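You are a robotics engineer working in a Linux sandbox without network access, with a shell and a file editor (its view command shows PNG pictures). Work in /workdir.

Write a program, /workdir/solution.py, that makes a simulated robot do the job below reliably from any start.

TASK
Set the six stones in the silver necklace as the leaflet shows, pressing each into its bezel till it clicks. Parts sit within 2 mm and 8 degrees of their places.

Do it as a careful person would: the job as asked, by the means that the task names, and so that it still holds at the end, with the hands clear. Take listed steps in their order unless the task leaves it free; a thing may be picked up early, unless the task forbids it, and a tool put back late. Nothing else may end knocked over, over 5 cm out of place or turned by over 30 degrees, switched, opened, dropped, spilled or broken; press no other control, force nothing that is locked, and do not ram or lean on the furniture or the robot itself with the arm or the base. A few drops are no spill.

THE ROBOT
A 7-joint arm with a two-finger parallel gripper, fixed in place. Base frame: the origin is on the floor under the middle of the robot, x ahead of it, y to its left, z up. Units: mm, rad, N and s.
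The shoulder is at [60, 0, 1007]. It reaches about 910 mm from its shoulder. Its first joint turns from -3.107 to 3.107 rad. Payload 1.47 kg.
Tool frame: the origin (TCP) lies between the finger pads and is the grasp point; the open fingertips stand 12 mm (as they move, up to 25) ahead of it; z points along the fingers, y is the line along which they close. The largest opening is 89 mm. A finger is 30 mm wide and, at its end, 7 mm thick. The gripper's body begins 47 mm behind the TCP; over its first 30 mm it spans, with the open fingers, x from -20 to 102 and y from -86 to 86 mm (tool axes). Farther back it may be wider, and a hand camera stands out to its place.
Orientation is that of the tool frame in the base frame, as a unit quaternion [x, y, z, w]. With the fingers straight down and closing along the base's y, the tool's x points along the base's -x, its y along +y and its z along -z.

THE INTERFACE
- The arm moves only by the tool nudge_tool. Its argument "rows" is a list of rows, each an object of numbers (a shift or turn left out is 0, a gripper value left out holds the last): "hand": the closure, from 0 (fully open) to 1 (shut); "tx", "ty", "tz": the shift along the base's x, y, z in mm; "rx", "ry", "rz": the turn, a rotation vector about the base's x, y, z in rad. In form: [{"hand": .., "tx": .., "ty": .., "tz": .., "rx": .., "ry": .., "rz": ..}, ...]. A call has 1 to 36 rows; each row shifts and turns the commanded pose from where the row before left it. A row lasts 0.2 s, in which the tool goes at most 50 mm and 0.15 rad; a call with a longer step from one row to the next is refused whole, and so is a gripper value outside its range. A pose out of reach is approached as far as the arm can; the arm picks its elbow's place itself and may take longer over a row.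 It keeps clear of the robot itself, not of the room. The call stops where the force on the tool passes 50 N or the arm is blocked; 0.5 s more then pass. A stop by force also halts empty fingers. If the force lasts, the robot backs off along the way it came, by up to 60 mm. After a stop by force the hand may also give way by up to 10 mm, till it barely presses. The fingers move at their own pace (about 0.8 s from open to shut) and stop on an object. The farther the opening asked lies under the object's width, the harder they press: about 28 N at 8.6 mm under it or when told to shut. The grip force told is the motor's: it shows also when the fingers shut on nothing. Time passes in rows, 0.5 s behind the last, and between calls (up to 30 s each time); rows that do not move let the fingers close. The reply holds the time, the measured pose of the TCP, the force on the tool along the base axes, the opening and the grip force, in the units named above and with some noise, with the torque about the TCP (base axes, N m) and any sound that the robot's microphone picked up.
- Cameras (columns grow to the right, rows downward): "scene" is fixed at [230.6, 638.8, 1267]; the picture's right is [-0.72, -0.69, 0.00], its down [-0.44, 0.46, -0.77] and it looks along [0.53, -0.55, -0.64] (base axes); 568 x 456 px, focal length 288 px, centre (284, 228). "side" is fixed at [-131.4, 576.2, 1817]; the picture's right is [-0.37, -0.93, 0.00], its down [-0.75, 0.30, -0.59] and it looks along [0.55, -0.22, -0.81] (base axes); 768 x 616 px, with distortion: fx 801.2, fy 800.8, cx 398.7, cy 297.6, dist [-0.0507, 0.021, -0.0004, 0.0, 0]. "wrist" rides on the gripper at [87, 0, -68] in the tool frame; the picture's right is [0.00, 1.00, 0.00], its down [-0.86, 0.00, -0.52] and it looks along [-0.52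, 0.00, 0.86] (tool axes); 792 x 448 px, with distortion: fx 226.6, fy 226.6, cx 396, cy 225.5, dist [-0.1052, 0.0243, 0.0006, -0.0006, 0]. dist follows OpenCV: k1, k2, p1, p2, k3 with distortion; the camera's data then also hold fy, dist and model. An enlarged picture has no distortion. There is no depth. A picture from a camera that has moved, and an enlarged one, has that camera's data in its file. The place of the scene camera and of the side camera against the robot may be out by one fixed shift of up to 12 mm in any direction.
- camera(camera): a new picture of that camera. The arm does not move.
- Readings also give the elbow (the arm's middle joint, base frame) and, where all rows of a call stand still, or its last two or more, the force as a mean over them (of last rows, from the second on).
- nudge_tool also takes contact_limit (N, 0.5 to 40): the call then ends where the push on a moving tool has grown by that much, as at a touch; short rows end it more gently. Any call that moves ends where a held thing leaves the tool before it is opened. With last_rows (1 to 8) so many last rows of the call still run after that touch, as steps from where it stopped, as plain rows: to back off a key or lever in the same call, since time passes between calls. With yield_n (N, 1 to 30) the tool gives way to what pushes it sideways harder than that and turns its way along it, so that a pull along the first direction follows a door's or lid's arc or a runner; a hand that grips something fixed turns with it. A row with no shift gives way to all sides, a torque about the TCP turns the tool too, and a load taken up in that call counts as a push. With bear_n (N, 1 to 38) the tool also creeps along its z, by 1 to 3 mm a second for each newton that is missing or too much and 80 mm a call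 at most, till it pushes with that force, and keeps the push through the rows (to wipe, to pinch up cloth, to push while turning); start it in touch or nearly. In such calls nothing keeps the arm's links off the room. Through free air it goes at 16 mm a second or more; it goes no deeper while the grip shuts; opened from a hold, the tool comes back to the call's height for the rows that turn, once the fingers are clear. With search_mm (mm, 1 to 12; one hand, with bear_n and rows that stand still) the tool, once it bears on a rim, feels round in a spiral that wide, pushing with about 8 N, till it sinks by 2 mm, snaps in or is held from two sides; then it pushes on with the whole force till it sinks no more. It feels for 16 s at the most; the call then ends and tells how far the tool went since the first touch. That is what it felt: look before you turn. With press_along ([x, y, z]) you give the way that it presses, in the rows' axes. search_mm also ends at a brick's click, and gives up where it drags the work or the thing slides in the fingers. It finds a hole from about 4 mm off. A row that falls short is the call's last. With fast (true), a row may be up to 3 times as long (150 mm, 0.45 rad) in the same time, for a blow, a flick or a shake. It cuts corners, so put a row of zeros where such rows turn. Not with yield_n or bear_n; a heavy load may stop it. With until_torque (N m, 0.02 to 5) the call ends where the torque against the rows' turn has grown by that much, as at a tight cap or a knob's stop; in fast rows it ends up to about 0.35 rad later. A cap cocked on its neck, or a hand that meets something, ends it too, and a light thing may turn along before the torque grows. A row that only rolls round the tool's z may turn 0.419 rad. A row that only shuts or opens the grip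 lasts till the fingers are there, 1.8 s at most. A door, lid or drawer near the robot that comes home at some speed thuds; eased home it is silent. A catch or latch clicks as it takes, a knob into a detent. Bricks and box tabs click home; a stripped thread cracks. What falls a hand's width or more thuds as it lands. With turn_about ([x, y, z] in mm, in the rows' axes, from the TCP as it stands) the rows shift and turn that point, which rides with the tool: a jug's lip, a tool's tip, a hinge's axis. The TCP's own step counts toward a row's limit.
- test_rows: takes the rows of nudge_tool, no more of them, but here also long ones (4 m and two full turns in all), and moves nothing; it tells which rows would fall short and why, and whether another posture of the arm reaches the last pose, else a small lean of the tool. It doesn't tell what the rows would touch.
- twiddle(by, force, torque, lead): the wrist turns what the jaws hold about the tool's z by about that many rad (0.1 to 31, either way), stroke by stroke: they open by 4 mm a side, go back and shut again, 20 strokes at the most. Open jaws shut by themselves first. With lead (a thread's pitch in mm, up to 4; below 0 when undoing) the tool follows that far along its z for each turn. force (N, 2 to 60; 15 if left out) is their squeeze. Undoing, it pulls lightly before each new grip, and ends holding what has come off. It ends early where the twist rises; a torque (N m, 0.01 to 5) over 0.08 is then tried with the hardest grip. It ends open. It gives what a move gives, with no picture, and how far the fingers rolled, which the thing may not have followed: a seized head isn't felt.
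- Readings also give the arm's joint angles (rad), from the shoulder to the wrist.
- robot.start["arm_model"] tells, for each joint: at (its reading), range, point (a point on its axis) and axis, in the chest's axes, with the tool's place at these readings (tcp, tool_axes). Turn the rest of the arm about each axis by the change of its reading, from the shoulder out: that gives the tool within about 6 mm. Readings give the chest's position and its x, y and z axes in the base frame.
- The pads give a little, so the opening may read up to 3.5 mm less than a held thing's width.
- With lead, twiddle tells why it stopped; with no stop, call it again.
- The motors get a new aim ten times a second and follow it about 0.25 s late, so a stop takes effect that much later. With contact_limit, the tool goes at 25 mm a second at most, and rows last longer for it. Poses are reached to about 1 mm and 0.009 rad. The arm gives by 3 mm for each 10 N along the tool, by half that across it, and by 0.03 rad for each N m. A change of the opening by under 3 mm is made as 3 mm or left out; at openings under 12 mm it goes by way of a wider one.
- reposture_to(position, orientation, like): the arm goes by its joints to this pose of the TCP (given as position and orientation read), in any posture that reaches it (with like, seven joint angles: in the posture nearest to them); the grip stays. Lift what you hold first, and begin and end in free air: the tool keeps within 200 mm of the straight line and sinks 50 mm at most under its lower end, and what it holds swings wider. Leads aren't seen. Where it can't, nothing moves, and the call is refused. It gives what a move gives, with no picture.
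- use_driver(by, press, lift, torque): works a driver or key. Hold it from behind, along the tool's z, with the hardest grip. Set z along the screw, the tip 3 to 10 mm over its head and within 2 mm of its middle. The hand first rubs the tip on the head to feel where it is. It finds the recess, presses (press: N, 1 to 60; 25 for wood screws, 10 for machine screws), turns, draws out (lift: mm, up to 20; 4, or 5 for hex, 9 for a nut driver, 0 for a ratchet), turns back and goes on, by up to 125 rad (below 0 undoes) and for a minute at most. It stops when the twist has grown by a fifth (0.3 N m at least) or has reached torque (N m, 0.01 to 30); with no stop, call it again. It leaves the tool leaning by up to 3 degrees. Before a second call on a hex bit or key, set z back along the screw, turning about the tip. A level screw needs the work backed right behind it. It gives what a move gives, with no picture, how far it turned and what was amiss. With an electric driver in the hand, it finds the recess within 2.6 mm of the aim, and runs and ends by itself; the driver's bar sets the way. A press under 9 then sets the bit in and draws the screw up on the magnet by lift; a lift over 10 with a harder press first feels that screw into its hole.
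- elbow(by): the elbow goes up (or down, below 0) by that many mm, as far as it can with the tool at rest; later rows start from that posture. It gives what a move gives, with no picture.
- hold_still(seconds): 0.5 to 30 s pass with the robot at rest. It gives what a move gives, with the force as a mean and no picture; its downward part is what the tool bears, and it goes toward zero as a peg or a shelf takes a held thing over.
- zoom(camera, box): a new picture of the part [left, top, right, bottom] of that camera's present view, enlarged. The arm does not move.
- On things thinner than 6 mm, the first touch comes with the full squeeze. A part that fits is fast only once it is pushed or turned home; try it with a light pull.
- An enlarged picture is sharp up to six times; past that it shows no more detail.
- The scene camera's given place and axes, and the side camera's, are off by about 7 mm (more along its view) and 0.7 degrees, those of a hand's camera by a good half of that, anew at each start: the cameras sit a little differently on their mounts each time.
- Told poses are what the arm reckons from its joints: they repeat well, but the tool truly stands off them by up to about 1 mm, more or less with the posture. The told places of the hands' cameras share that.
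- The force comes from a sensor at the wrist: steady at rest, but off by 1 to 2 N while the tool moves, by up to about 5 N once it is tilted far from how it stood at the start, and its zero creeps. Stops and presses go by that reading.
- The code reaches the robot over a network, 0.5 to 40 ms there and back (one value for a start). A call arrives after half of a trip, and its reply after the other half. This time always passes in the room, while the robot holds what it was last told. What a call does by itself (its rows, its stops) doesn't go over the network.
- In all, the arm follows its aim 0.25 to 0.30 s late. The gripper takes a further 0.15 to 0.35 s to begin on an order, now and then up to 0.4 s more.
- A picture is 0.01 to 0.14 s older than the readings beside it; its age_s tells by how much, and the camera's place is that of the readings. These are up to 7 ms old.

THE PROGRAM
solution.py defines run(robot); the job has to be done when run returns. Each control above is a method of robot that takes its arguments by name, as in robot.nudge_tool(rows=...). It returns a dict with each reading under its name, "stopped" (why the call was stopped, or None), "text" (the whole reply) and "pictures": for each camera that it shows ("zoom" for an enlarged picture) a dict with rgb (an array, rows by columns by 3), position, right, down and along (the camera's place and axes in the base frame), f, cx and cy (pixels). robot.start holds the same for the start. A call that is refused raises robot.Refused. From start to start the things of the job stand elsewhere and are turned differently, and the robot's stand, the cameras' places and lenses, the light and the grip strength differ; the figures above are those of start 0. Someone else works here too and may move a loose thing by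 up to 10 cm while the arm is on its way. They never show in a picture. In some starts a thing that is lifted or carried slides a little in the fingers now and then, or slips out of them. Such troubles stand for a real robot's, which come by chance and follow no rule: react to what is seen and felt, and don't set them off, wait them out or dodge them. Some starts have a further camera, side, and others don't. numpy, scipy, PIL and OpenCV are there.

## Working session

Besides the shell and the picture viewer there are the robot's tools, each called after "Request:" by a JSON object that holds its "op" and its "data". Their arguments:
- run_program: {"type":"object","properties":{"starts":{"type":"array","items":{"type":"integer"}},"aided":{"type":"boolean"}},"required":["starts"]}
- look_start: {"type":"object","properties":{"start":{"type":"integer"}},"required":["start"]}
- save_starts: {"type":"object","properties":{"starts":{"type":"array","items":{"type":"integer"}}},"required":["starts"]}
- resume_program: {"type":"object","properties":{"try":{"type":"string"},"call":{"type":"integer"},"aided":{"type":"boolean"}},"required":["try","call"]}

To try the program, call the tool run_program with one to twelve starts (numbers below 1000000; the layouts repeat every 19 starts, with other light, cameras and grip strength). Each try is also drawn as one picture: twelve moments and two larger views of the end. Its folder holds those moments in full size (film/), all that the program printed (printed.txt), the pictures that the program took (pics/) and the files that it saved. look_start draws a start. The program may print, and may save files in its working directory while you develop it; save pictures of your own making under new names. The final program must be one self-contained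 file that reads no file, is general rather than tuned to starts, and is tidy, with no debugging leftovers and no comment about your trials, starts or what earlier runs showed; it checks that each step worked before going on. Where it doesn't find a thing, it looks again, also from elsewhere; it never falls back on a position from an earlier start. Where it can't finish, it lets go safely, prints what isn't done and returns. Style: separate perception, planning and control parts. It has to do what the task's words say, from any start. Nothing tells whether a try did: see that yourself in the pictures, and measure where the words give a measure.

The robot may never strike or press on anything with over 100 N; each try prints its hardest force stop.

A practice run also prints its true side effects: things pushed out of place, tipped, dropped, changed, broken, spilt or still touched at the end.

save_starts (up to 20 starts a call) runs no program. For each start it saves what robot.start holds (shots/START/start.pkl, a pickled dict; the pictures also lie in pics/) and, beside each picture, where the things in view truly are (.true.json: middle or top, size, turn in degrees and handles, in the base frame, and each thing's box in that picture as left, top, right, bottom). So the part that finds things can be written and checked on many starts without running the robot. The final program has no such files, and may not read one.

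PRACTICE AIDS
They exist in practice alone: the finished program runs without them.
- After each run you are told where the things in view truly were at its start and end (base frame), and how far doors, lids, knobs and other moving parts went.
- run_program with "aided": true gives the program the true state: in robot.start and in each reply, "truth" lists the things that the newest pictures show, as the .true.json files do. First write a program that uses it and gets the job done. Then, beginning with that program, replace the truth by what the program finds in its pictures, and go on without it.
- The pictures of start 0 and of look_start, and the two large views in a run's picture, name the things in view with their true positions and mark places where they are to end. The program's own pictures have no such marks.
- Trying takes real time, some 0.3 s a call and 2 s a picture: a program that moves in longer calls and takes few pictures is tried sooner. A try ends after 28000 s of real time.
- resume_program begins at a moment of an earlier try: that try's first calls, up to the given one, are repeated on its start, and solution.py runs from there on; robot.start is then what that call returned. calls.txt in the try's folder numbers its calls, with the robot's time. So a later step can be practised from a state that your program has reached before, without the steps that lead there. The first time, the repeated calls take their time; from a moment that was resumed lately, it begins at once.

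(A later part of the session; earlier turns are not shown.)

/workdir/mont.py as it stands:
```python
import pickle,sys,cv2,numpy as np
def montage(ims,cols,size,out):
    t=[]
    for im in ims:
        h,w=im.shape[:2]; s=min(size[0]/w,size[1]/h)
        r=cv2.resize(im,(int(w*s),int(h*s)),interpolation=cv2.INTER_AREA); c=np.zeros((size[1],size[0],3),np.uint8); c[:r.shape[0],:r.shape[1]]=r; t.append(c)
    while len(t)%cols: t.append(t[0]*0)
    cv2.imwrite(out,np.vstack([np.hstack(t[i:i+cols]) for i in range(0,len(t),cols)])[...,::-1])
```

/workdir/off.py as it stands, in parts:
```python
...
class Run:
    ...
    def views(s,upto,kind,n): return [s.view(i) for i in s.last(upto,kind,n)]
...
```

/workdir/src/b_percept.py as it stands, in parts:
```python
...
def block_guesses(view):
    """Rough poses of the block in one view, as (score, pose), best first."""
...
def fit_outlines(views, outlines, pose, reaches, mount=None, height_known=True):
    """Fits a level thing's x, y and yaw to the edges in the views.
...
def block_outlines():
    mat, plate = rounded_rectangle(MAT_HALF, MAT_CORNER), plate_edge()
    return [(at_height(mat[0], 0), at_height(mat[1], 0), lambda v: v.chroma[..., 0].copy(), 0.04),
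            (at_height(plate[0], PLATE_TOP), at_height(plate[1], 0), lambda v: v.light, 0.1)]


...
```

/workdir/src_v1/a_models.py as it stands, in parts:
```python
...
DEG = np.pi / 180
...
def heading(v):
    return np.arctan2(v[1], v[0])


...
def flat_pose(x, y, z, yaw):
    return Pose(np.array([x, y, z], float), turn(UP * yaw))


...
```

```bash
cd /workdir && cat src/g_control.py src/h_job.py
```

```text
# ======================================================================
# Control
# ======================================================================

class Setback(Exception):
    """A step did not go as planned."""


class Arm:
    """The robot's arm, gripper and hand camera. Every move starts from the measured pose."""
    SQUEEZE = 9.0            # the opening asked lies this far under a stone's width

    def __init__(self, robot):
        self.robot, self.reading = robot, robot.start
        chest = Pose(np.array(robot.start["chest position"], float), np.array(robot.start["chest axes"], float).T)
        self.reach = Reach(chest.apply(np.array(robot.start["arm_model"]["point"][1], float)))
        self.clicks = 0

    @property
    def pose(self):
        return Pose(np.array(self.reading["position"], float), Rotation.from_quat(self.reading["orientation"]).as_matrix())

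    @property
    def stance(self):
        pose = self.pose
        wound = self.reach.outward(pose.p) - self.reading["joint angles"][6]
        return np.r_[pose.p, wound + wrap(heading(pose.R[:, 1]) + np.pi / 2 - wound), np.arctan2(pose.R[2, 0], -pose.R[2, 2])]

    @property
    def opening(self):
        return self.reading["gripper_width"]

    def holds(self, width):
        return abs(self.opening - width) < 4.5 and self.reading["grip_force"] > 8.0

    def note(self, reply):
        self.reading = reply
        self.clicks += any(word in str(reply.get("heard", "")) for word in ("snap", "click"))
        return reply["stopped"]

    def nudge(self, rows, **options):
        """Runs the rows, and gives the reason if they were stopped."""
        for first in range(0, len(rows), 36):
            if self.note(self.robot.nudge_tool(rows=rows[first:first + 36], **options)):
                break
        return self.reading["stopped"]

    def rows_through(self, stances):
        poses = [self.pose] + [tool_pose(stance) for stance in stances]
        return [dict(zip(("tx", "ty", "tz", "rx", "ry", "rz"), map(float, np.r_[b.p - a.p, rotvec_of(b.R @ a.R.T)])))
                for a, b in zip(poses, poses[1:])]

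    def can_follow(self, path):
        """Whether the arm would pass through all these stances."""
        picks = np.unique(np.linspace(0, len(path) - 1, 36).round().astype(int))
        return "fall short" not in self.robot.test_rows(rows=self.rows_through(path[picks]))["text"]

    def follow(self, path):
        stopped = self.nudge(self.rows_through(spaced([self.stance] + list(path), 40.0, 0.145)[1:]) + [{}])
        if stopped or np.linalg.norm(self.pose.p - path[-1][:3]) > 12:
            raise Setback(f"a move was cut short ({stopped or 'out of reach'})")

    def rise(self, by):
        self.nudge([{"tz": by / np.ceil(by / 12)}] * int(np.ceil(by / 12)) + [{}])

    def lower(self, stance, beyond=0.0, step=2.0):
        """Lines up over a stance and goes down to it and `beyond`, but stops at a touch.

        Gives how far above the stance the tool stayed.
        """
        here, goal = self.stance, raised(stance, -beyond)
        rows = self.rows_through(spaced([here, np.r_[goal[:2], here[2], goal[3:]], goal], step, 0.05)[1:])
        if np.abs(here - goal)[3:].max() < 0.012:
            rows = [{key: row[key] for key in ("tx", "ty", "tz")} for row in rows]
        self.nudge(rows + [{}], contact_limit=2.5)
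        return self.pose.p[2] - stance[2]

    def open_to(self, opening):
        self.nudge([{"hand": float(np.clip(1 - opening / FULL_OPENING, 0, 1))}])

    def grasp(self, width):
        self.open_to(width - self.SQUEEZE)
        self.nudge([{}])

    def feel_for_hole(self):
        self.nudge([{}] * 4, bear_n=6, search_mm=4, press_along=[0, 0, -1])

    def bear_down(self, force):
        self.nudge([{}] * 7, bear_n=force, press_along=[0, 0, -1])

    def raise_elbow(self):
        self.note(self.robot.elbow(by=300))

    def picture(self, camera="wrist"):
        return self.robot.camera(camera=camera)["pictures"][camera]

    def enlarged(self, box):
        return self.robot.zoom(camera="wrist", box=box)["pictures"]["zoom"]


# ======================================================================
# The job
# ======================================================================

class Job:
    TRIES = 14               # for each stone
    HOVER = 9.0              # the height from which a stone is lowered into its bezel

    def __init__(self, robot):
        self.arm = Arm(robot)
        self.start_views = {name: View(picture) for name, picture in robot.start["pictures"].items()}
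        self.lens = View(robot.start["pictures"]["wrist"])
        self.lens_on_tool = self.arm.pose.inverse() @ self.lens.told
        self.mount, self.bench, self.planner = np.zeros(6), None, None
        self.failed_grips, self.duds = [], []

    # ---- Looking ----

    def wide_view(self):
        return View(self.arm.picture(), self.mount)

    def close_view(self, target, half):
        """An enlarged view of what lies within `half` of the target."""
        self.lens.pose = self.arm.pose @ self.lens_on_tool
        reach = max(half * self.lens.focal[0] / self.lens.pose.local(target)[2], 37.0)
        size = np.array(self.lens.rgb.shape[1::-1])
        middle = np.clip(self.lens.project(target), 30, size - 30)
        box = np.r_[np.maximum(middle - reach, 0), np.minimum(middle + reach, size)]
        return View(self.arm.enlarged([int(edge) for edge in box]), self.mount)

    def replan(self, without=None):
        self.planner = Planner(self.arm.reach, self.bench, without)

    def travel(self, goal, held=None):
        path = self.planner.route(self.arm.stance, goal, self.arm.opening, held)
        if path is None or not self.arm.can_follow(path):
            raise Setback("no clear way")
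        self.arm.follow(path)

    def visit(self, stances, opening=FULL_OPENING):
        """Goes to each stance that it can get to, and yields there."""
        self.arm.open_to(opening)
        for stance in stances:
            try:
                self.travel(stance)
            except Setback:
                continue
            yield stance

    def find_block(self):
        """A rough pose of the block: from the first pictures, else from a sweep, and checked from above."""
        def places():
            guesses = sorted((g for view in self.start_views.values() for g in block_guesses(view)), key=lambda g: -g[0])
            for _, guess in guesses[:3]:
                yield guess.p + UP * 175 - 60 * level(self.arm.reach.outward(guess.p))
            for bearing in np.array([20, 50, 80, -10, -40]) * DEG:
                yield at_height(self.arm.reach.shoulder + 420 * level(bearing), start[2])

        start = self.arm.stance
        for place in places():
            here, outward = self.arm.stance, self.arm.reach.outward(place)
            spin = np.clip(self.arm.reach.spin(here), -2.0, 2.0)
            self.arm.follow([np.r_[here[:2], place[2], here[3] - self.arm.reach.spin(here) + spin, 0.0],
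                             np.r_[place, outward + spin, 0.2]])
            for _, guess in block_guesses(self.wide_view())[:1]:
                return guess
        raise Setback("the necklace's block was not found")

    def get_bearings(self):
        """Finds the block, the table's height and how the camera truly sits on the hand."""
        self.arm.open_to(FULL_OPENING)
        self.arm.raise_elbow()
        block = self.find_block()
        outward = self.arm.reach.outward(block.p)
        place = block.p + UP * 165 - 30 * level(outward)
        way = np.sign(self.arm.reach.spin(self.arm.stance)) or 1.0
        wide, close = [], []
        for spin, pitch in ((125, 0), (45, 22), (-45, 0), (-125, 22)):
            self.arm.follow([np.r_[place, outward + way * spin * DEG, pitch * DEG]])
            wide.append(self.wide_view())
            close.append(self.close_view(block.p, 115))
        block, self.mount, share = calibrate(close, block, height_known=False)
        if share < 0.4:
            raise Setback("the block's outline was not clear")
        for view in wide:
            view.remount(self.mount)
        self.bench = Bench(block, wide)
        self.bench.update(wide, block.p, 440)
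        self.replan()

        heights = []
        for side in (-way, way):
            spot = block.apply(np.array([45.0 * side, -50.0, 0.0]))
            stance = self.planner.poke(spot, np.r_[spot, outward + side * 1.4, 0.0])
            for above in self.visit([raised(stance[1], 20.0)] if stance else [], 0.0):
                close.append(self.wide_view())
                heights.append(self.arm.lower(raised(above, -20.0), 6.0))
                self.arm.rise(20.0)
        heights = [height for height in heights if abs(height) < 4.5]
        if not heights:
            raise Setback("the block's top was not felt where it was seen")
        self.bench.block, self.mount, share = calibrate(close, block.shifted(UP * np.mean(heights)), height_known=True)
        if share < 0.35:
            raise Setback("the block's outline was not clear")
        self.replan()

    def survey(self, target, offset=0.0):
        """Looks the table over round a place."""
        self.arm.raise_elbow()
        stances = self.planner.views_all_round(target, 255.0, 30 * DEG, 4, self.arm.stance, offset)
        views = [self.wide_view() for _ in self.visit(stances)]
        if len(views) < 2:
            raise Setback("no place to look from")
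        self.bench.update(views, target, 330 if len(views) > 3 else 120)
        self.replan()

    def inspect(self, sighting, offset):
        """Looks at a sighting from above and from three sides. Gives the stone, or None."""
        def nearest(sightings, reach):
            places = [s.place for s in sightings if s.cut is cut and s.score > 0.4 and bench.is_loose(s.place)]
            found = min(places, key=lambda p: np.linalg.norm(p - place), default=place)
            return found if np.linalg.norm(found - place) < reach else place

        cut, place, bench = sighting.cut, sighting.place, self.bench
        wide, close = [], []
        for _ in self.visit(self.planner.views_from_above(place, 195.0, self.arm.stance)):
            wide.append(self.wide_view())
            place = nearest(spot_stones(wide, bench.tint, bench.ground, place, 120), 120)
            close.append(self.close_view(place, 28))
            break
        for _ in self.visit(self.planner.views_all_round(place, 195.0, 41 * DEG, 3, self.arm.stance, offset)):
            wide.append(self.wide_view())
            close.append(self.close_view(place, 28))
        if len(wide) < 2:
            raise Setback("no place to look from")
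        bench.update(wide, place, 200 if len(wide) > 3 else 60)
        self.replan()
        place = nearest(bench.sightings, 15)
        stone, lead = fit_stone(close, bench.tint, cut, place, bench.ground)
        if stone is None or stone.misfit > 0.45 or lead < 1.2 or np.linalg.norm((stone.pose.p - place)[:2]) > 12:
            self.duds.append(place)
            return None
        return stone

    def find_stone(self, cut, near, attempt):
        """A loose stone of that cut, the one nearest to a place first; or None after a new survey."""
        def cost(sighting):
            misses = sum(np.linalg.norm((place - sighting.place)[:2]) < 8 for place in self.duds)
            return 0.2 * misses - min(sighting.score, 0.7) + 0.0003 * np.linalg.norm((sighting.place - near)[:2])

        sighting = min((s for s in self.bench.sightings if s.cut is cut), key=cost, default=None)
        if sighting is not None and cost(sighting) < -0.2:
            return self.inspect(sighting, attempt * 10 * DEG)
        targets = (near, self.bench.middle, self.bench.block.p, (self.bench.pad or self.bench.block).p)
        self.survey(at_height(targets[attempt % len(targets)], self.bench.table_z), attempt * 10 * DEG)
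        return None

    # ---- Handling ----

    def choose(self, moves):
        """The first of the moves that the arm can make from here, or None."""
        for move in moves:
            grip = move.grip
            to_stone = self.planner.route(self.arm.stance, grip.stance, grip.opening)
            to_release = self.planner.route(grip.stance, move.release, grip.width, grip.held)
            if to_stone is not None and to_release is not None and self.arm.can_follow(np.vstack([to_stone, to_release])):
                return move
        return None

    def take(self, grip):
        """Picks a stone up. Gives the grip as it truly came about."""
        stone = grip.stone
        self.failed_grips.append(grip.stance)
        self.arm.open_to(grip.opening)
        clear = stone.points[:, 2].max() + 6 + fingers_below(grip.stance[4], grip.width)
        self.travel(raised(grip.stance, clear - grip.stance[2]))
        if not stone_is_there(self.close_view(stone.pose.p, 28), self.bench.tint, stone, self.planner.ground):
            raise Setback("the stone is no longer where it was")
        if self.arm.lower(grip.stance, 0.2) > 1.8:
            raise Setback("the fingers met something on the way down")
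        if self.arm.reading["stopped"]:
            self.arm.rise(0.6)
        grip = grip.as_made(self.arm.pose.p)
        self.arm.grasp(grip.width)
        if not self.arm.holds(grip.width):
            raise Setback("the fingers did not close on the stone")
        self.failed_grips.pop()
        self.bench.forget(stone.pose.p)
        return grip

    def check_hold(self, grip):
        if not self.arm.holds(grip.width):
            raise Setback("the stone left the fingers")

    def let_go(self, grip, gap):
        """Opens the fingers, lets the stone come to rest between them, and draws them up."""
        self.arm.open_to(grip.width + gap)
        self.arm.nudge([{}] * 3)
        self.bench.sightings.append(Sighting(grip.stone.cut, self.arm.pose.apply(grip.held.pose.p), 1.0))
        self.arm.rise(24.0)
        self.replan()

    def lay_down(self, grip, release):
        self.travel(raised(release, 7.0), grip.held)
        self.check_hold(grip)
        self.arm.lower(release, 3.0, 1.0)
        self.let_go(grip, 7.0)

    def lay_aside(self, grip):
        """Lays a held stone down at the best place that the arm can get to."""
        for _, release in itertools.islice(self.planner.releases(grip, self.arm.stance), 8):
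            path = self.planner.route(self.arm.stance, release, grip.width, grip.held)
            if path is not None and self.arm.can_follow(path):
                return self.lay_down(grip, release)
        raise Setback("no place to lay the stone down")

    def hover_over(self, grip, bezel):
        """Brings the held stone over its bezel, wherever the block now is. Gives the stance that seats it."""
        seat = None
        for _ in range(5):
            seats = self.planner.seatings(grip, bezel, self.arm.stance)
            if not seats:
                break
            if seat is not None and np.abs(seats[0][1] - seat).max() < 2.0:
                return seats[0][1]
            seat = seats[0][1]
            self.travel(raised(seat, self.HOVER), grip.held)
            self.check_hold(grip)
            block = track_block([self.wide_view()], self.bench.block)
            if block is None:
                self.arm.rise(120.0)
                block, seat = track_block([self.wide_view()], self.bench.block), None
            self.bench.block = block or self.bench.block
            self.replan(grip.stone)
        return None

    def insert(self, grip, bezel):
        """Lays the held stone in its bezel. Where it will not go in, it is laid aside instead."""
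        seat = self.hover_over(grip, bezel)
        if seat is not None:
            short = self.arm.lower(seat, 0.7, 1.5)
            if short > 1.0:
                self.arm.feel_for_hole()
                short = self.arm.pose.p[2] - seat[2]
            self.check_hold(grip)
            if short < 2.0 and np.linalg.norm((self.arm.pose.p - seat[:3])[:2]) < 5.0:
                self.let_go(grip, Planner.RELEASE_GAP)
                return True
            self.arm.rise(self.HOVER + 3)
        self.lay_aside(grip)
        return False

    def press(self, bezel):
        """Presses the stone that lies in a bezel till it clicks. Tells whether it is home."""
        top = bezel.seat(self.bench.block).p + UP * STONE_HEIGHT / 2
        self.bench.forget(top)
        self.replan(Stone(bezel.cut, bezel.seat(self.bench.block)))
        poke = self.planner.poke(top, self.arm.stance)
        if poke is None:
            raise Setback("the bezel is out of reach")
        stance, clicks = poke[1], self.arm.clicks

        self.arm.open_to(0.0)
        if (np.abs(self.arm.stance - raised(stance, 16.0)) > [13, 13, 12, 0.1, 0.1]).any():
            self.travel(raised(stance, 8.0))
        before = after = self.arm.lower(stance, 4.0, 1.5)
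        if -2.4 < before < 2.6:
            for force in (20, 27, 34):
                self.arm.bear_down(force)
                if self.arm.clicks > clicks:
                    break
            self.arm.rise(16.0)
            after = self.arm.lower(stance, 4.0, 1.5)
        self.arm.rise(16.0)
        home = -2.6 < after < (0.3 if self.arm.clicks > clicks else -0.8)
        if home:
            self.bench.filled.append(bezel)
        else:
            self.bench.sightings.append(Sighting(bezel.cut, top - UP * 5, 1.0))
        self.replan()
        return home

    def recover(self):
        """After a setback: lets go of what is held close over the ground, and draws the hand up."""
        if self.arm.reading["grip_force"] > 8.0 and self.arm.opening > 9.0:
            here = self.arm.stance
            self.arm.lower(raised(here, self.bench.table_z + fingers_below(here[4], self.arm.opening) - here[2]))
        if self.arm.opening < 60:
            self.arm.open_to(min(self.arm.opening + 10, 45))
        self.arm.rise(25.0)

    def advance(self, stone, open_bezels, pressed_at):
        """Takes a stone one step on its way. Gives the place where it should be afterwards."""
        bench, start = self.bench, self.arm.stance
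        for bezel in open_bezels:
            if stone.lies_in(bezel, bench.block) and bezel not in pressed_at:
                pressed_at.append(bezel)
                self.press(bezel)
                return stone.pose.p
        self.replan(stone)
        if stone.tilt < 6 * DEG:
            for bezel in open_bezels:
                move = self.choose(m for m in self.planner.setting_moves(stone, bezel, start, self.failed_grips) if m.cost < 1.5)
                if move is not None:
                    pressed_at.clear()
                    if self.insert(self.take(move.grip), bezel):
                        self.press(bezel)
                    return self.arm.pose.p
        move = self.choose(self.planner.turning_moves(stone, start, self.failed_grips))
        if move is None:
            self.duds.append(stone.pose.p)
            raise Setback("no way to take the stone")
        self.lay_down(self.take(move.grip), move.release)
        return self.arm.pose.p

    def set_stone(self, cut):
        """Fills one more bezel of that cut. Tells whether it did."""
        done, near, pressed_at = len(self.bench.filled), self.arm.reach.shoulder, []
        for attempt in range(self.TRIES):
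            try:
                stone = self.find_stone(cut, near if attempt else self.bench.middle, attempt)
                if stone is not None:
                    near = stone.pose.p
                    near = self.advance(stone, [b for b in BEZELS if b.cut is cut and b not in self.bench.filled], pressed_at)
            except Setback as setback:
                print(f"{cut.name}: {setback}")
                self.recover()
                self.replan()
                near = self.arm.pose.p
            if len(self.bench.filled) > done:
                return True
        return False

    def run(self):
        """Does the job, and gives the bezels that stayed empty."""
        for _ in range(3):
            try:
                self.get_bearings()
                self.survey(at_height((self.bench.pad or self.bench.block).p, self.bench.table_z))
                break
            except Setback as setback:
                print(f"Getting my bearings: {setback}")
                self.arm.rise(30.0)
        else:
            return list(BEZELS)
        for bezel in BEZELS:
            if not self.set_stone(bezel.cut):
                break
        self.arm.rise(100.0)
        self.arm.open_to(FULL_OPENING)
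        return [bezel for bezel in BEZELS if bezel not in self.bench.filled]


def run(robot):
    empty = Job(robot).run()
    for bezel in empty:
        print(f"Not done: the {bezel.cut.name} stone is not set in the {bezel.name} bezel.")
    if not empty:
        print("All six stones are set.")
```

```bash
cd /workdir && cat dev.py mk.sh lg.sh ed.py off.py t_fits.py t5.py t6.py rstat.py; ls; ls runs 2>/dev/null | tail -20
```

```text
# ---------------- development wrapper (not part of the final program) ----------------
import pickle, time, traceback, functools
np.set_printoptions(precision=2, suppress=True, linewidth=200)
DEV = dict(n=0, truth={}, log=[], t0=time.time(), c0=time.process_time(), pics=0, arm=None)
def say(*a): print(f"[{DEV['n']:4d} {time.time()-DEV['t0']:4.0f}s]", *a)
class Tap:
    def __init__(s, r):
        s.r = r; s.Refused = r.Refused; s.start = r.start; s.keep('start', {}, r.start)
    def keep(s, name, kw, rep):
        DEV['log'].append((name, kw, {k: ({c: {a: b for a, b in p.items() if a != 'rgb'} for c, p in v.items()} if k == 'pictures' else v) for k, v in rep.items()}))
        if rep.get('truth') and rep.get('pictures'): DEV['truth'] = rep['truth']; DEV.setdefault('truths', []).append(rep['truth'])
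        if rep.get('heard') or rep.get('stopped') and 'changed by as much' not in rep['stopped'] and 'it sank and bears' not in rep['stopped']: say('    ~', name, 'heard', rep.get('heard'), 'stop', (rep.get('stopped') or '')[:130])
    def __getattr__(s, name):
        def f(**kw):
            rep = getattr(s.r, name)(**kw); DEV['n'] += 1; DEV['pics'] += name in ('camera', 'zoom'); s.keep(name, kw, rep); return rep
        return f
def truth_near(name, p):
    for T in DEV.get('truths', [])[::-1][:4]:
        c = [t for t in T if t['name'].startswith(name)]
        if c:
            t = min(c, key=lambda t: np.linalg.norm(np.array(t['centre']) - p))
            if np.linalg.norm(np.array(t['centre']) - p) < 30: return f"| truth d={p - t['centre']} tilt {t['tilt']} yaw {t['yaw']}"
    return ''
def fs(s): return f"({s[0]:.1f},{s[1]:.1f},{s[2]:.1f} spin {DEV['arm'].reach.spin(s)/DEG:.0f} pitch {s[4]/DEG:.0f})"
def hook(owner, name, show):
    old = owner[name] if isinstance(owner, dict) else getattr(owner, name)
    @functools.wraps(old)
    def new(*a, **k):
        c = time.process_time(); r = old(*a, **k)
        try: m = show(r, *a, **k)
        except Exception as e: m = 'LOGERR ' + repr(e)
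        if m is not None: say(name, m, f'<{time.process_time()-c:.1f}>' if time.process_time()-c > 4 else '')
        return r
    if isinstance(owner, dict): owner[name] = new
    else: setattr(owner, name, new)
G = globals()
hook(G, 'calibrate', lambda r, *a, **k: f"{r[0].p} yaw {heading(r[0].R[:,0])/DEG:.2f} mount {r[1][:3]} {r[1][3:]/DEG} share {r[2]:.2f}")
hook(G, 'fit_block', lambda r, v, b, *a: f"n{len(v)} d={r[0].p-b.p} dyaw {wrap(heading(r[0].R[:,0])-heading(b.R[:,0]))/DEG:.2f} share {r[1]:.2f}" if len(v) == 1 or r[1] < 0.35 else None)
hook(G, 'fit_stone', lambda r, v, *a: f"n{len(v)} none" if r[0] is None else f"n{len(v)} {r[0].cut.name} {r[0].pose.p} tilt {r[0].tilt/DEG:.0f} yaw {heading(r[0].pose.R[:,0])/DEG:.1f} misfit {r[0].misfit:.2f} lead {r[1]:.1f} " + truth_near(r[0].cut.name, r[0].pose.p))
hook(G, 'stone_is_there', lambda r, *a: None if r else 'NO')
hook(Bench, 'update', lambda r, s, v, a, rad: f"n{len(v)} r{rad} pad {None if s.pad is None else s.pad.p[:2].round(0)} " + ' '.join(f"{x.cut.name[0]}({x.place[0]:.0f},{x.place[1]:.0f}){x.score:.2f}" for x in s.sightings))
def show_move(m, s, moves):
    if m is None: return 'NONE'
    t = angle_between(tool_axes(m.release) @ m.grip.held.pose.R[:, 2], UP) / DEG
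    return f"cost {m.cost:.2f} grip {fs(m.grip.stance)} w {m.grip.width:.1f}/{m.grip.opening:.1f} held {m.grip.held.pose.p} -> {fs(m.release)} tilt {t:.0f} fall {(m.grip.held.points @ tool_axes(m.release)[2]).min() + fingers_below(m.release[4], m.grip.width):.1f}"
hook(Job, 'choose', show_move)
hook(Planner, 'turning_moves', lambda r, *a: f"{len(r)} costs {np.array([m.cost for m in r[:5]])}")
hook(Planner, 'setting_moves', lambda r, *a: f"{len(r)} costs {np.array([m.cost for m in r[:5]])}")
hook(Planner, 'route', lambda r, s, a, b, *k: f"NONE {fs(a)} -> {fs(b)}" if r is None else None)
hook(Planner, 'views_all_round', lambda r, s, t, h, sl, n, *a: f"only {len(r)}" if len(r) < n else None)
hook(Arm, 'can_follow', lambda r, s, p: None if r else f"NO {fs(p[0])} -> {fs(p[-1])} j {s.reading['joint angles']} " + DEV['log'][-1][2]['text'][:260].replace('\n', ' '))
hook(Arm, 'lower', lambda r, s, z, *a: f"short {r:.2f} off {s.stance[:2]-z[:2]} {'STOP' if s.reading['stopped'] else ''}")
hook(Arm, 'grasp', lambda r, s, w: f"want {w:.1f} got {s.opening} force {s.reading['grip_force']} j {s.reading['joint angles']}")
hook(Arm, 'feel_for_hole', lambda r, s: f"at {fs(s.stance)} w {s.opening} " + str(s.reading['stopped'])[18:50])
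hook(Arm, 'bear_down', lambda r, s, f: f"{f} z {s.pose.p[2]:.1f} F {s.reading['wrist_force']}")
hook(Job, 'hover_over', lambda r, s, g, b: f"{b.name} {None if r is None else fs(r)} w {s.arm.opening}")
hook(Job, 'press', lambda r, s, b: f"{b.name} HOME={r} =========")
_Arm_init = Arm.__init__
def _init(s, r): _Arm_init(s, r); DEV['arm'] = s
Arm.__init__ = _init
_run = run
def run(robot):
    try: _run(Tap(robot))
    except Exception: traceback.print_exc(file=__import__('sys').stdout)
    say('END pics', DEV['pics'], 'cpu', round(time.process_time() - DEV['c0']), 'sim', DEV['arm'].reading['time_s'])
    pickle.dump(DEV['log'], open('calls.pkl', 'wb'))
    print(' ' * 2500)
#!/bin/bash
cd /workdir; cat src/*.py dev.py $1 > solution.py; python3 -m pyflakes solution.py 2>/dev/null | head; python3 -c "import ast;ast.parse(open('solution.py').read())"; wc -l solution.py
#!/bin/bash
# lg.sh RUN [width] [from] [to]
grep -v '^ *$' /workdir/runs/$1/printed.txt | grep -v 'changed by as much' | awk -v a=${3:-0} -v b=${4:-99999} '/^\[/{n=substr($0,2,4)+0} n>=a && n<=b' | sed -E 's/^\[ *([0-9]+) +[0-9]+s\]/\1/; s/ +/ /g; s/\[ /[/g; s/ j \[.*\]//' | cut -c1-${2:-170}
P={k:f'/workdir/src/{n}.py' for k,n in dict(A='a_models',B='b_percept',C='c_stones',D='d_survey',E='e_bench',F='f_plan',G='g_control',H='h_job').items()}; P['dev']='/workdir/dev.py'
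def sub(k,a,b):
    s=open(P[k]).read(); assert s.count(a)==1,(k,s.count(a),a); open(P[k],'w').write(s.replace(a,b))
def between(k,a,b,new):
    s=open(P[k]).read(); assert s.count(a)==1,(k,s.count(a),a); i=s.index(a); j=s.index(b,i+1) if b else len(s); open(P[k],'w').write(s[:i]+new+s[j:])
"""offline helpers: load current sources and the views of a run"""
import glob,pickle,json,os,sys,time
exec(''.join(open(f).read() for f in sorted(glob.glob('/workdir/src/*.py'))))
from mont import montage
np.set_printoptions(precision=2,suppress=True,linewidth=200)
class Run:
    def __init__(s,name):
        s.d='/workdir/runs/'+name; s.L=pickle.load(open(s.d+'/calls.pkl','rb'))
        files=sorted(glob.glob(s.d+'/pics/*.json'),key=lambda f:int(os.path.basename(f).split('_')[0])); s.file={}
        files=[f for f in files if not f.endswith('.true.json') and not os.path.basename(f).startswith('000')]
        calls=[i for i,(n,k,r) in enumerate(s.L) if i and r.get('pictures')]
        assert len(calls)==len(files),(len(calls),len(files))
        s.file=dict(zip(calls,files)); s.mount=np.zeros(6)
        for l in open(s.d+'/printed.txt'):
            if ' calibrate ' in l:
                import re; g=re.findall(r'\[([^\[\]]*)\]',l); f=lambda t:np.array(t.split(),float)
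                s.mount=np.r_[f(g[2]),f(g[3])*DEG]; s.block=flat_pose(*f(g[1]),float(l.split('yaw ')[1].split()[0])*DEG)
    def view(s,i):
        p=dict(list(s.L[i][2]['pictures'].values())[0]); p['rgb']=cv2.imread(s.file[i][:-5]+'.png')[...,::-1].copy(); return View(p,s.mount)
    def last(s,upto,kind,n): return [i for i in s.file if i<=upto and s.L[i][0]==kind][-n:]
    def views(s,upto,kind,n): return [s.view(i) for i in s.last(upto,kind,n)]
    def truth(s,upto):
        T={}
        for i in sorted(s.file):
            if i<=upto:
                new={}
                for t in s.L[i][2].get('truth',[]): new.setdefault(t['name'],[]).append(t)
                T.update({k:v for k,v in new.items() if len(v)>=len(T.get(k,[]))})
        return sum(T.values(),[])
    def updates(s):
        import re
        return [(int(m[1]),int(m[2]),int(m[3])) for m in re.finditer(r'\[ *(\d+) +\d+s\] update n(\d+) r(\d+)',open(s.d+'/printed.txt').read())]
def heights_picture(G,centre,half,cell=1.0,top=120):
    g=Grid(centre,half,cell); H=G.height(g.xy)-G.table_z
    im=cv2.applyColorMap(np.clip(np.sqrt(H/top)*255,0,255).astype(np.uint8),cv2.COLORMAP_TURBO)[...,::-1].copy()
    return im,g
from off import *
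import re
names=sys.argv[1:]; out=[]
for name in names:
    try: r=Run(name)
    except Exception as e: print(name,e); continue
    for m in re.finditer(r'\[ *(\d+) +\d+s\] fit_stone n(\d) (\w+ \w+) \[(.*?)\] tilt (\d+) yaw \S+ misfit (\S+) lead (\S+)',open(r.d+'/printed.txt').read()):
        call,n=int(m[1]),int(m[2]); cut=[c for c in CUTS if c.name==m[3]][0]; near=np.array(m[4].split(),float)
        T=r.truth(call); pad=[t for t in T if t['name']=='stone pad'][0]
        ts=[t for t in r.L[r.last(call,'camera',1)[0]][2]['truth']+T if t['name'].startswith(cut.name)]
        t=min(ts,key=lambda t:np.linalg.norm(t['centre']-near))
        V=r.views(call,'camera',n); Z=r.views(call,'zoom',n); tint=table_colour(r.views(16,'camera',4))
        G=Ground(r.block.p[2]-22,[Slab.of(flat_pose(*pad['centre'][:2],r.block.p[2]-12,pad['yaw']*DEG),rectangle(PAD_HALF))]+block_slabs(r.block,[]))
        c=time.process_time(); st,lead=fit_stone(Z,tint,cut,near+[1,-1,1],G)
        print(name[4:],call,cut.name[:3],'true',t['tilt'],'old',m[5],m[6],m[7],'new %.0f %.2f %.1f'%(st.tilt/DEG,st.misfit,lead),st.pose.p-t['centre'],'%.1f'%(time.process_time()-c),'<<<' if abs(st.tilt/DEG-t['tilt'])>6 or lead<1.5 else '',flush=True)
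from t2 import *
ims=[]
for a in sys.argv[1:]:
    name,call,k=a.split(':'); call=int(call); r=Run(name); cut=[c for c in CUTS if c.name[0]==k][0]
    import re
    m=re.search(r'\[ *%d +\d+s\] fit_stone n(\d) (\w+ \w+) \[(.*?)\]'%call,open(r.d+'/printed.txt').read()); near=np.array(m[3].split(),float); n=int(m[1])
    pad=[t for t in r.truth(call) if t['name']=='stone pad'][0]
    Z=r.views(call,'zoom',n); tint=table_colour(r.views(16,'camera',4))
    G=Ground(r.block.p[2]-22,[Slab.of(flat_pose(*pad['centre'][:2],r.block.p[2]-12,pad['yaw']*DEG),rectangle(PAD_HALF))]+block_slabs(r.block,[]))
    st,lead=fit_stone(Z,tint,cut,near,G); print(st.tilt/DEG,st.misfit,lead)
    ims+=[overlay(Silhouette(v,tint,cut,near,G),st) for v in Z]+[np.zeros((9,9,3),np.uint8)]*(4-n)
montage(ims,4,(330,330),'v/m.png')
from off import *
def bench_of(name,call):
    r=Run(name); W=r.views(16,'camera',4); b=Bench(r.block,W); b.update(W,r.block.p,440)
    for c,n,rad in r.updates()[1:]:
        if c<=call:
            V=r.views(c,'camera',n); Z=r.views(c,'zoom',1)[0]
            around=Z.on_plane(np.array([Z.rgb.shape[1::-1]])/2,736.)[0] if rad<300 else at_height(b.pad.p,730)
            b.update(V,around,rad)
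    return r,b
def fs(s): return f"({s[0]:.1f},{s[1]:.1f},{s[2]:.1f} spin {RE.spin(s)/DEG:.0f} pitch {s[4]/DEG:.0f})"
RE=Reach(np.array([60,0,1007.]))
def show(ms):
    for m in ms:
        g=m.grip; up=tool_axes(m.release)[2]
        print(f"cost {m.cost:.2f} grip {fs(g.stance)} w {g.width:.1f}/{g.opening:.1f} held {g.held.pose.p} -> {fs(m.release)} tilt {angle_between(tool_axes(m.release) @ g.held.pose.R[:, 2], UP) / DEG:.0f} fall {(g.held.points @ up).min() + fingers_below(m.release[4], g.width):.1f}")
if __name__=='__main__':
  for a in sys.argv[1:]:
    name,call,k=a.split(':'); call=int(call); r,b=bench_of(name,call); cut=[c for c in CUTS if c.name[0]==k][0]
    import re
    m=re.search(r'\[ *%d +\d+s\] fit_stone n(\d) (\w+ \w+) \[(.*?)\]'%call,open(r.d+'/printed.txt').read()); near=np.array(m[3].split(),float); n=int(m[1])
    st,lead=fit_stone(r.views(call,'zoom',n),b.tint,cut,near,b.ground)
    c=time.process_time(); P=Planner(RE,b,st); ms=P.turning_moves(st,np.r_[near+UP*150,0.5,0],[]); print(a,st.tilt/DEG,time.process_time()-c); show(ms[:3])
import re,sys,glob,collections
import numpy as np
pre=sys.argv[1]; P=[]; ins=collections.Counter(); msgs=collections.Counter(); turns=[]; forces=collections.Counter(); heard=collections.Counter()
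for d in sorted(glob.glob(f'/workdir/runs/{pre}_start*'),key=lambda s:int(s.split('start')[-1])):
    L=[l for l in open(d+'/printed.txt') if l.strip()]; s=d.split('start')[-1]; pend=None
    for i,l in enumerate(L):
        if not l.startswith('['): msgs[s+': '+l.strip()[:90]]+=('All six' not in l); continue
        if ' heard ' in l and 'heard None' not in l: heard[l.split(' heard ')[1].split(' stop')[0]]+=1
        if ' press ' in l:
            j=i-1; lows=[]; snap=0; f=None
            while j>0 and 'hover_over' not in L[j] and 'fit_stone' not in L[j]:
                if ' lower ' in L[j]: lows.append(float(L[j].split('short')[1].split()[0]))
                if 'snap' in L[j]: snap+=1
                if 'bear_down' in L[j] and f is None: f=L[j].split('bear_down')[1].split()[0]
                if 'feel_for' in L[j]: ins['search']+=1
                j-=1
            forces[f]+=1; P.append(lows[:2][::-1]+[snap]) if len(lows)>1 else None
            if 'HOME=False' in l or snap!=1: print('  press',s,l[:6],lows[::-1],snap,l.split('press')[1][:30])
        if 'hover_over' in l: ins['all']+=1
        if 'fit_stone' in l:
            t=re.search(r'truth.*tilt (\d+)',l); m=re.search(r'tilt (\d+) yaw \S+ misfit (\S+) lead (\S+)',l)
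            if pend: turns.append(pend+' -> '+(t[1] if t else '?')); pend=None
            if m and t and (abs(int(m[1])-int(t[1]))>8 or float(m[3])<1.25 or float(m[2])>.3): print('  fit',s,l[:6],l.split('fit_stone')[1][:9],m.groups(),t[1])
            if not m or not t: print('  fit?',s,l.strip()[:90])
            last=(l.split('fit_stone')[1].split()[1][:3],m and m[1])
        if ' choose cost' in l and 'turning_moves' in ''.join(L[max(i-6,0):i]) and 'setting_moves' not in L[i-1]:
            p=re.findall(r'pitch (-?\d+)',l); pend=f"{s}{l[:5]} {last[0]} {last[1]} c{l.split('cost ')[1].split()[0]} p{p[0]},{p[1]} t{l.split(' tilt ')[1].strip()}"
P=np.array(P); print('before',P[:,0].min(),P[:,0].mean().round(2),P[:,0].max(),'after',P[:,1].min(),P[:,1].mean().round(2),P[:,1].max(),'diff',(P[:,0]-P[:,1]).min().round(2),dict(forces),dict(ins),dict(heard))
for k,v in msgs.items():
    if v and 'Not done' not in k: print(v,k)
good=[t for t in turns if t.endswith('-> 0') and int(t.split(' t')[-1].split()[0])<45 or t.endswith('-> 90') and 85<int(t.split(' t')[-1].split()[0])<100]
print('turns as planned',len(good),'of',len(turns),'(of them flips',sum(t.endswith('90') for t in good),')'); [print('  ',t) for t in turns if t not in good]
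col.py
dev.py
e1.py
e2.py
e3.py
e4.py
e5.py
e6.py
e7.py
e8.py
e9.py
ed.py
exp1.py
fitmat.py
fitneck.py
fitplate.py
fits.pkl
geo.py
gv.py
lg.sh
mk.sh
mont.py
off.py
p15.npy
pics
rstat.py
runs
shots
solution.py
src
src_v1
start0
t1.py
t2.py
t3.py
t4.py
t5.py
t6.py
t7.py
t8.py
t_b.py
t_cal.py
t_fits.py
t_map.py
t_mask.py
t_shape.py
t_stone.py
tab.py
turnstat.py
v
xbase.py
015_start12
015_start17
015_start18
015_start2
015_start3
015_start6
015_start7
015_start8
016_start0
016_start1
016_start10
016_start12
016_start15
016_start17
016_start18
016_start2
016_start3
016_start6
016_start7
016_start8
```

```bash
cd /workdir && ls runs | awk -F_ '{print $1}' | uniq -c | tr '\n' ' '; for d in runs/016_start*; do echo $d $(grep -h ' calibrate ' $d/printed.txt | sed -E 's/.*calibrate//; s/ +/ /g' | cut -c1-130 | tr '\n' '|'); done | cut -c1-260; ./lg.sh 016_start8 200 0 60; nproc
```

```text
      1 002       1 003       1 004       1 005       1 006       1 007       6 008       1 009       1 010       1 011       1 012       1 013       2 014      12 015      12 016 runs/016_start0 [505.9 461.59 751.07] yaw 67.84 mount [ 0.19 -1.65 -6.9 ] [-0.27 -0.46 -0.03] share 0.98 | [505.96 461.7 751.5 ] yaw 67.77 mount [ 0.55 0.6 -7.21] [ 0.18 -0.53 0.02] share 0.90 |
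runs/016_start1 [504.29 353.44 751.84] yaw -43.60 mount [ 0.33 0.09 -3.79] [-0.1 -0.03 -0.05] share 1.00 | [504.32 353.44 751.75] yaw -43.66 mount [ 0.96 0.2 -3.62] [-0.07 -0.17 -0.03] share 0.93 |
runs/016_start10 [441.26 422.68 751.13] yaw -137.93 mount [-3.47 3.41 1.55] [ 0.46 -0.08 0.13] share 0.99 | [441.17 422.64 751.95] yaw -137.88 mount [-3.76 3.5 1.16] [ 0.43 -0.02 0.09] share 0.93 |
runs/016_start12 [358.77 457.28 750.99] yaw -63.31 mount [ 3.29 -4.82 11.41] [-0. -0.15 0.5 ] share 0.99 | [358.82 457.24 751.6 ] yaw -63.38 mount [ 3.3 -4.33 10.91] [ 0.05 -0.15 0.54] share 0.93 |
runs/016_start15 [357.58 488.59 751.26] yaw 151.62 mount [-0.28 -1.77 0.79] [-0.02 0.04 0.11] share 1.00 | [357.53 488.56 752.05] yaw 151.70 mount [ 0.32 -0.7 0.25] [ 0.14 -0.07 -0.01] share 0.89 |
runs/016_start17 [356.43 377.54 752.15] yaw -26.16 mount [ 1.97 -3.74 -1.3 ] [ 0.17 -0.16 -0.4 ] share 0.90 | [356.55 377.31 751.45] yaw -26.54 mount [ 1.82 -1.8 -0.76] [ 0.58 -0.1 0.01] share 0.80 |
runs/016_start18 [379.19 538.31 750.83] yaw 26.21 mount [-1.49 1.2 -1.31] [ 0.32 -0.07 0.24] share 0.99 | [379.25 538.28 751.75] yaw 26.14 mount [-1.32 1.6 -2. ] [ 0.36 -0.11 0.27] share 0.92 |
runs/016_start2 [386.41 401.7 751.72] yaw -158.82 mount [ 2.7 3.03 -3.29] [ 0.02 -0.27 0.03] share 0.99 | [386.42 401.64 751.6 ] yaw -158.86 mount [ 2.5 3.11 -3.09] [ 0.05 -0.23 0.08] share 0.93 |
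runs/016_start3 [ 43. 515.13 751.29] yaw -82.53 mount [ 5.23 -1.87 -3.14] [-0.03 -0.02 -0.04] share 0.99 | [ 43.04 515.08 751.25] yaw -82.55 mount [ 5.43 -1.26 -2.99] [ 0.1 -0.07 -0.02] share 0.93 |
runs/016_start6 [554.25 47.65 750.73] yaw 25.24 mount [ 2. -3.45 -3.16] [ 0.28 -0.19 -0.2 ] share 1.00 | [554.22 47.66 751.65] yaw 25.28 mount [ 2.45 -2.91 -3.79] [ 0.34 -0.27 -0.25] share 0.92 |
runs/016_start7 [489.12 106.28 751.08] yaw -99.68 mount [ 1. -1.29 12.09] [0.25 0.02 0.13] share 0.95 | [489.1 106.29 751.45] yaw -99.65 mount [ 1.49 -1.3 11.95] [ 0.23 -0.09 0.08] share 0.90 |
runs/016_start8 [ 390.01 -107.48 740.73] yaw -79.39 mount [ 4.21 -3.87 7.96] [ 0.29 -0.67 1.2 ] share 0.66 | [ 383.4 -107.16 761.8 ] yaw -75.60 mount [ -2.25 3.8 -12.1 ] [ 0.34 0.92 -2.29] share 0.64 | [ 386.58 -107.68 751.18] yaw -77.87 mount [ 3.87 -1.35 -2.
16 calibrate [390.01 -107.48 740.73] yaw -79.39 mount [4.21 -3.87 7.96] [0.29 -0.67 1.2 ] share 0.66 
16 update n4 r440 pad [441. -319.] r(408,-297)0.60 y(446,-339)0.60 g(384,-395)0.48 b(540,-365)0.45 y(482,-355)0.43 g(422,-385)0.40 y(308,49)0.37 y(282,31)0.36 y(258,21)0.34 <5.2>
21 lower short 10.67 off [0.35 -0.28] STOP 
23 route NONE (349.4,-160.8,796.5 spin 91 pitch -0) -> (328.8,-81.2,788.2 spin -96 pitch 12) 
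Getting my bearings: the block's top was not felt where it was seen
40 calibrate [383.4 -107.16 761.8 ] yaw -75.60 mount [-2.25 3.8 -12.1 ] [0.34 0.92 -2.29] share 0.64 
40 update n4 r440 pad [455. -314.] g(403,-401)0.70 b(555,-353)0.69 r(421,-295)0.63 g(441,-379)0.62 y(459,-335)0.59 y(499,-349)0.57 y(247,17)0.53 y(299,49)0.48 y(275,31)0.44 b(377,-435)0.35 
45 lower short -6.07 off [0.08 -0.59] 
47 route NONE (318.1,-83.7,803.1 spin -111 pitch 12) -> (346.2,-163.2,806.7 spin 91 pitch 0) 
Getting my bearings: the block's top was not felt where it was seen
2
```

```bash
cd /workdir && cat > t_cal2.py <<'E'
from off import *
rng=np.random.default_rng(0)
def cal(views,block,sched):
    outl=block_outlines(); mount=np.zeros(6)
    if sched[0]: block,mount,_=fit_outlines(views,outl[:1],block,sched[0],mount,False)
    return fit_outlines(views,outl,block,sched[1],mount,False)
for name in sorted(os.listdir('runs')):
    if not name.startswith('016') and name not in('015_start8',): continue
    r=Run(name); r.mount=np.zeros(6); Z=r.views(16,'zoom',4); W=r.views(16,'camera',5)
    g=block_guesses(W[0])[0][1]; out=[]
    for sched in (((),(7,5,3,1.5,1.5)),((14,9,5),(4,3,1.5,1.5))):
        sh=[]
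        for k in range(3):
            p=g if k==0 else flat_pose(*(g.p+rng.uniform(-1,1,3)*[6,6,12]),heading(g.R[:,0])+rng.uniform(-3,3)*DEG)
            b,m,s=cal(Z,p,sched); sh.append('%.2f/%.0f'%(s,b.p[2]))
        out.append(' '.join(sh))
    print(name,g.p-r.block.p,' | '.join(out),flush=True)
E
python3 t_cal2.py
```

```text
015_start8 [ 5.22 -0.54 -2.14] 0.99/751 0.66/741 0.66/741 | 0.99/751 0.99/751 0.99/751
016_start0 [ 2.65  0.57 -8.47] 0.98/751 0.57/745 0.98/751 | 0.98/751 0.98/751 0.98/751
016_start1 [-0.05 -0.78 -4.54] 1.00/752 1.00/752 1.00/752 | 1.00/752 1.00/752 1.00/752
016_start10 [-1.9   3.89  1.31] 0.99/751 0.49/763 0.99/751 | 0.99/751 0.99/751 0.99/751
016_start12 [-1.38 -3.44 11.24] 0.99/751 0.99/751 0.69/758 | 0.99/751 0.99/751 0.99/751
016_start15 [ 1.16 -0.62 -0.6 ] 1.00/751 1.00/751 1.00/751 | 1.00/751 1.00/751 1.00/751
016_start17 [ 3.85 -3.4   0.36] 0.90/752 0.89/752 0.90/752 | 0.90/752 0.90/752 0.90/752
016_start18 [ 1.3   1.47 -4.22] 0.99/751 0.99/751 0.99/751 | 0.99/751 0.99/751 0.99/751
016_start2 [-2.62 -1.09 -4.33] 0.99/752 0.99/752 0.99/752 | 0.99/752 0.99/752 0.99/752
016_start3 [ 4.69 -3.97 -3.17] 0.99/751 0.99/751 0.99/751 | 0.99/751 0.99/751 0.99/751
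016_start6 [ 3.29  3.62 -2.21] 1.00/751 1.00/751 1.00/751 | 1.00/751 1.00/751 1.00/751Traceback (most recent call last):
  File "/workdir/t_cal2.py", line 10, in <module>
    g=block_guesses(W[0])[0][1]; out=[]
      ~~~~~~~~~~~~~~~~~~~^^^
IndexError: list index out of range
```

```bash
cd /workdir && cat > gstat.py <<'E'
import re,sys,glob
rows=[]
for pre in sys.argv[1:]:
  for d in sorted(glob.glob(f'/workdir/runs/{pre}_start*')):
    L=[l for l in open(d+'/printed.txt') if l.strip()]; cur=None
    for i,l in enumerate(L):
        m=re.search(r'fit_stone n\d (\w+) \w+ \[.*?\] tilt (\d+)',l)
        if m: last=m[1][:3]+' %3s'%m[2]
        m=re.search(r'choose cost (\S+) grip .*? pitch (-?\d+)\) w (\S+)/(\S+) held \[(.*?)\] -> .*?pitch (-?\d+)\) tilt (\d+)',l)
        if m: cur=(d[-11:].split('/')[-1].replace('start','')+l[1:5],last,m)
        if ' lower ' in l: low=l.split('short')[1].split()[0]+('S' if 'STOP' in l else '')
        m=re.search(r'grasp want (\S+) got (\S+) force (\S+)',l)
        if m and cur:
            c=cur[2]; h=[float(x) for x in c[5].split()]
            if int(c[2])!=0 or abs(float(m[2])-float(m[1]))>2.2: rows.append((int(c[2]),f"{cur[0]} {cur[1]} p{c[2]}>{c[6]} w{c[3]}/{c[4]} x{h[0]:.1f} z{h[2]:.1f} low {low} got {float(m[2])-float(m[1]):.1f}"))
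for r in sorted(rows): print(r[1])
E
python3 gstat.py 016
```

```text
016_17 350 yel 160 p-40>66 w16.0/28.0 x4.2 z27.6 low 0.45 got -0.4
016_0  61 blu 179 p-21>62 w30.0/35.0 x0.5 z27.2 low -1.02 got -7.2
016_10 180 gre 179 p-21>66 w21.3/33.3 x-3.8 z27.8 low -0.46 got -3.3
016_10 224 gre 179 p-21>66 w17.9/29.9 x-7.8 z29.1 low -0.43 got 0.1
016_10 331 yel 120 p-21>66 w16.0/28.0 x0.4 z23.9 low -0.94 got -0.4
016_12 132 red 178 p-21>62 w27.0/39.0 x-3.5 z28.1 low -0.16 got -0.3
016_12 239 gre 180 p-21>66 w17.9/29.9 x-5.6 z28.4 low -1.15 got 0.2
016_18 103 red 179 p-21>66 w27.1/39.1 x-5.8 z28.2 low -0.48 got -0.3
016_2 275 gre 177 p-21>66 w18.2/30.2 x-5.7 z28.4 low 0.13 got -0.2
016_3  61 blu 179 p-21>62 w32.0/44.0 x-3.7 z27.2 low -0.63 got 0.0
016_3 372 gre 179 p-21>62 w18.0/30.0 x-5.7 z27.7 low -0.59 got -0.1
016_3 475 gre 178 p-21>62 w17.9/29.9 x-5.4 z28.3 low -0.73 got 0.0
016_6 140 gre 179 p-21>66 w18.0/30.0 x-5.7 z27.7 low 0.32 got 0.0
016_7 175 gre 178 p-21>66 w17.9/29.9 x-3.9 z27.8 low 0.10 got 0.1
016_8 320 gre 179 p-21>66 w21.3/26.3 x-3.8 z27.8 low -0.47 got -0.2
016_6 243 gre  88 p-12>66 w17.9/29.9 x-9.9 z22.5 low 0.31 got 0.1
016_17  61 blu  28 p12>-12 w23.1/35.1 x-5.6 z23.0 low -0.26 got -0.3
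016_3 340 gre 178 p12>0 w18.1/23.1 x-9.3 z25.5 low 1.27 got -0.2
016_8 216 gre  49 p12>62 w18.2/30.2 x-11.3 z19.9 low -0.43 got -0.2
016_1 130 blu   0 p24>24 w30.0/42.0 x-8.6 z22.6 low 0.40 got -0.5
016_1 202 red 179 p24>12 w27.1/39.1 x-4.7 z24.8 low 0.30 got -0.5
016_12  61 blu  55 p24>-21 w31.7/43.7 x0.8 z22.4 low -0.73 got -0.1
016_2 133 red  30 p24>24 w25.3/37.3 x-8.3 z18.4 low -0.61 got -0.1
016_7 103 red  27 p24>0 w25.8/37.8 x-1.6 z23.0 low 0.02 got -0.2
016_0 360 red  89 p35>-12 w26.2/38.2 x-11.1 z18.9 low 0.40 got -0.6
016_17 383 yel 120 p35>-40 w16.0/28.0 x-10.4 z20.9 low 0.07 got 0.0
016_0 110 blu 179 p55>-29 w31.5/43.5 x-9.3 z24.9 low -0.43 got -0.7
016_18 298 gre  95 p55>0 w18.0/30.0 x-12.1 z16.6 low -0.59 got 0.0
016_3 404 gre  90 p55>0 w17.9/29.9 x-11.5 z19.5 low 0.11 got 0.0
016_8 352 gre  90 p55>0 w17.9/29.9 x-11.4 z19.6 low 0.37 got 0.1
016_1 461 yel 179 p62>-21 w16.0/28.0 x-11.7 z26.0 low -0.33 got -0.5
016_18 208 gre 177 p62>-21 w22.2/34.2 x-11.9 z25.1 low 0.09 got -0.2
016_3  94 blu  92 p62>0 w31.6/43.6 x-9.3 z16.3 low 0.55 got 0.1
016_3 237 gre 178 p62>-21 w22.0/34.0 x-15.8 z25.9 low 0.60 got -8.9
016_8 291 gre 179 p62>-21 w22.1/34.1 x-15.7 z26.1 low 0.28 got -8.9
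016_1 234 red 178 p66>-21 w27.0/39.0 x-9.9 z25.6 low 0.44 got -1.4
016_10 256 gre  91 p66>0 w17.9/29.9 x-11.1 z16.8 low -0.41 got 0.1
```

```bash
cd /workdir && cat t7.py; ls runs/016_start1 runs/016_start1/film | head -30; grep -h 'route NONE' runs/016_start*/printed.txt | sed -E 's/^\[ *([0-9]+) +[0-9]+s\]/\1/' | awk '{k=$4" "$6" "$8; c[k]++; if(c[k]==1) print}' | head -20
```

```text
from t6 import *
print(len(HAND))
r,b=bench_of('016_start1',129); st=Stone(OVAL,flat_pose(818.7,199,736.25,96.3*DEG)); P=Planner(RE,b,st)
c=time.process_time(); ms=P.turning_moves(st,np.r_[st.pose.p+UP*150,0.5,0],[]); print(time.process_time()-c); show(ms[:3])
S,W,O,pr=P.grips(st,P.ALL_ROUND,P.PITCHES,np.arange(-12,13,2),(2.6,4.0),[])
ok=RE.allows(S); print(len(S),ok.sum())
pts,room=P.body(S,hand_points(W,O)); tall=(P.tall.distance(pts)-room).min(-1); gr=(P.ground.distance(pts)-room).min(-1)
for h in sorted(set(np.round(RE.spin(S[ok])/DEG/15)*15)):
    row=[]
    for p in P.PITCHES[5:]:
        m=(np.abs(RE.spin(S)/DEG-h)<7.5)&(np.abs(S[:,4]-p)<.01)&(gr>0.6)
        row.append('  . ' if not m.any() else '%3.0f%s'%(tall[m].max(),'*' if (m&ok).any() else ' '))
    print('%4d'%h,' '.join(row))
runs/016_start1:
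calls.pkl
calls.txt
film
film.png
pics
printed.txt
solution.py

runs/016_start1/film:
00_0s.png
01_30s.png
02_76s.png
03_100s.png
04_134s.png
05_199s.png
06_257s.png
07_363s.png
08_453s.png
09_565s.png
10_773s.png
11_857s.png
71 route NONE (751.4,319.9,785.8 spin 156 pitch -21) -> (692.6,317.0,856.5 spin -26 pitch 0) 
109 route NONE (638.2,265.2,856.3 spin 105 pitch -0) -> (731.9,371.8,760.3 spin -162 pitch -29) 
109 route NONE (735.6,370.6,760.1 spin -147 pitch -21) -> (482.7,267.7,755.9 spin 88 pitch 66) 
109 route NONE (734.9,369.3,759.8 spin -147 pitch -25) -> (524.5,274.0,757.4 spin 89 pitch 62) 
109 route NONE (739.0,370.0,760.1 spin -132 pitch -25) -> (524.7,273.7,756.2 spin 89 pitch 62) 
359 route NONE (592.1,311.1,857.0 spin 106 pitch -0) -> (666.4,445.1,757.8 spin -59 pitch 55) 
201 route NONE (742.9,273.9,760.6 spin -153 pitch -21) -> (646.1,221.5,764.9 spin -96 pitch 62) 
201 route NONE (743.7,274.7,760.5 spin -153 pitch -29) -> (646.0,221.8,766.6 spin -96 pitch 55) 
201 route NONE (599.7,307.4,856.8 spin -118 pitch 0) -> (742.3,289.4,760.8 spin 116 pitch -21) 
201 route NONE (748.1,276.3,762.2 spin -138 pitch -25) -> (645.8,224.3,764.9 spin -96 pitch 62) 
23 route NONE (349.4,-160.8,796.5 spin 91 pitch -0) -> (328.8,-81.2,788.2 spin -96 pitch 12) 
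47 route NONE (318.1,-83.7,803.1 spin -111 pitch 12) -> (346.2,-163.2,806.7 spin 91 pitch 0) 
71 route NONE (346.7,-162.3,796.2 spin 92 pitch 0) -> (322.4,-81.7,798.7 spin -111 pitch 12) 
```

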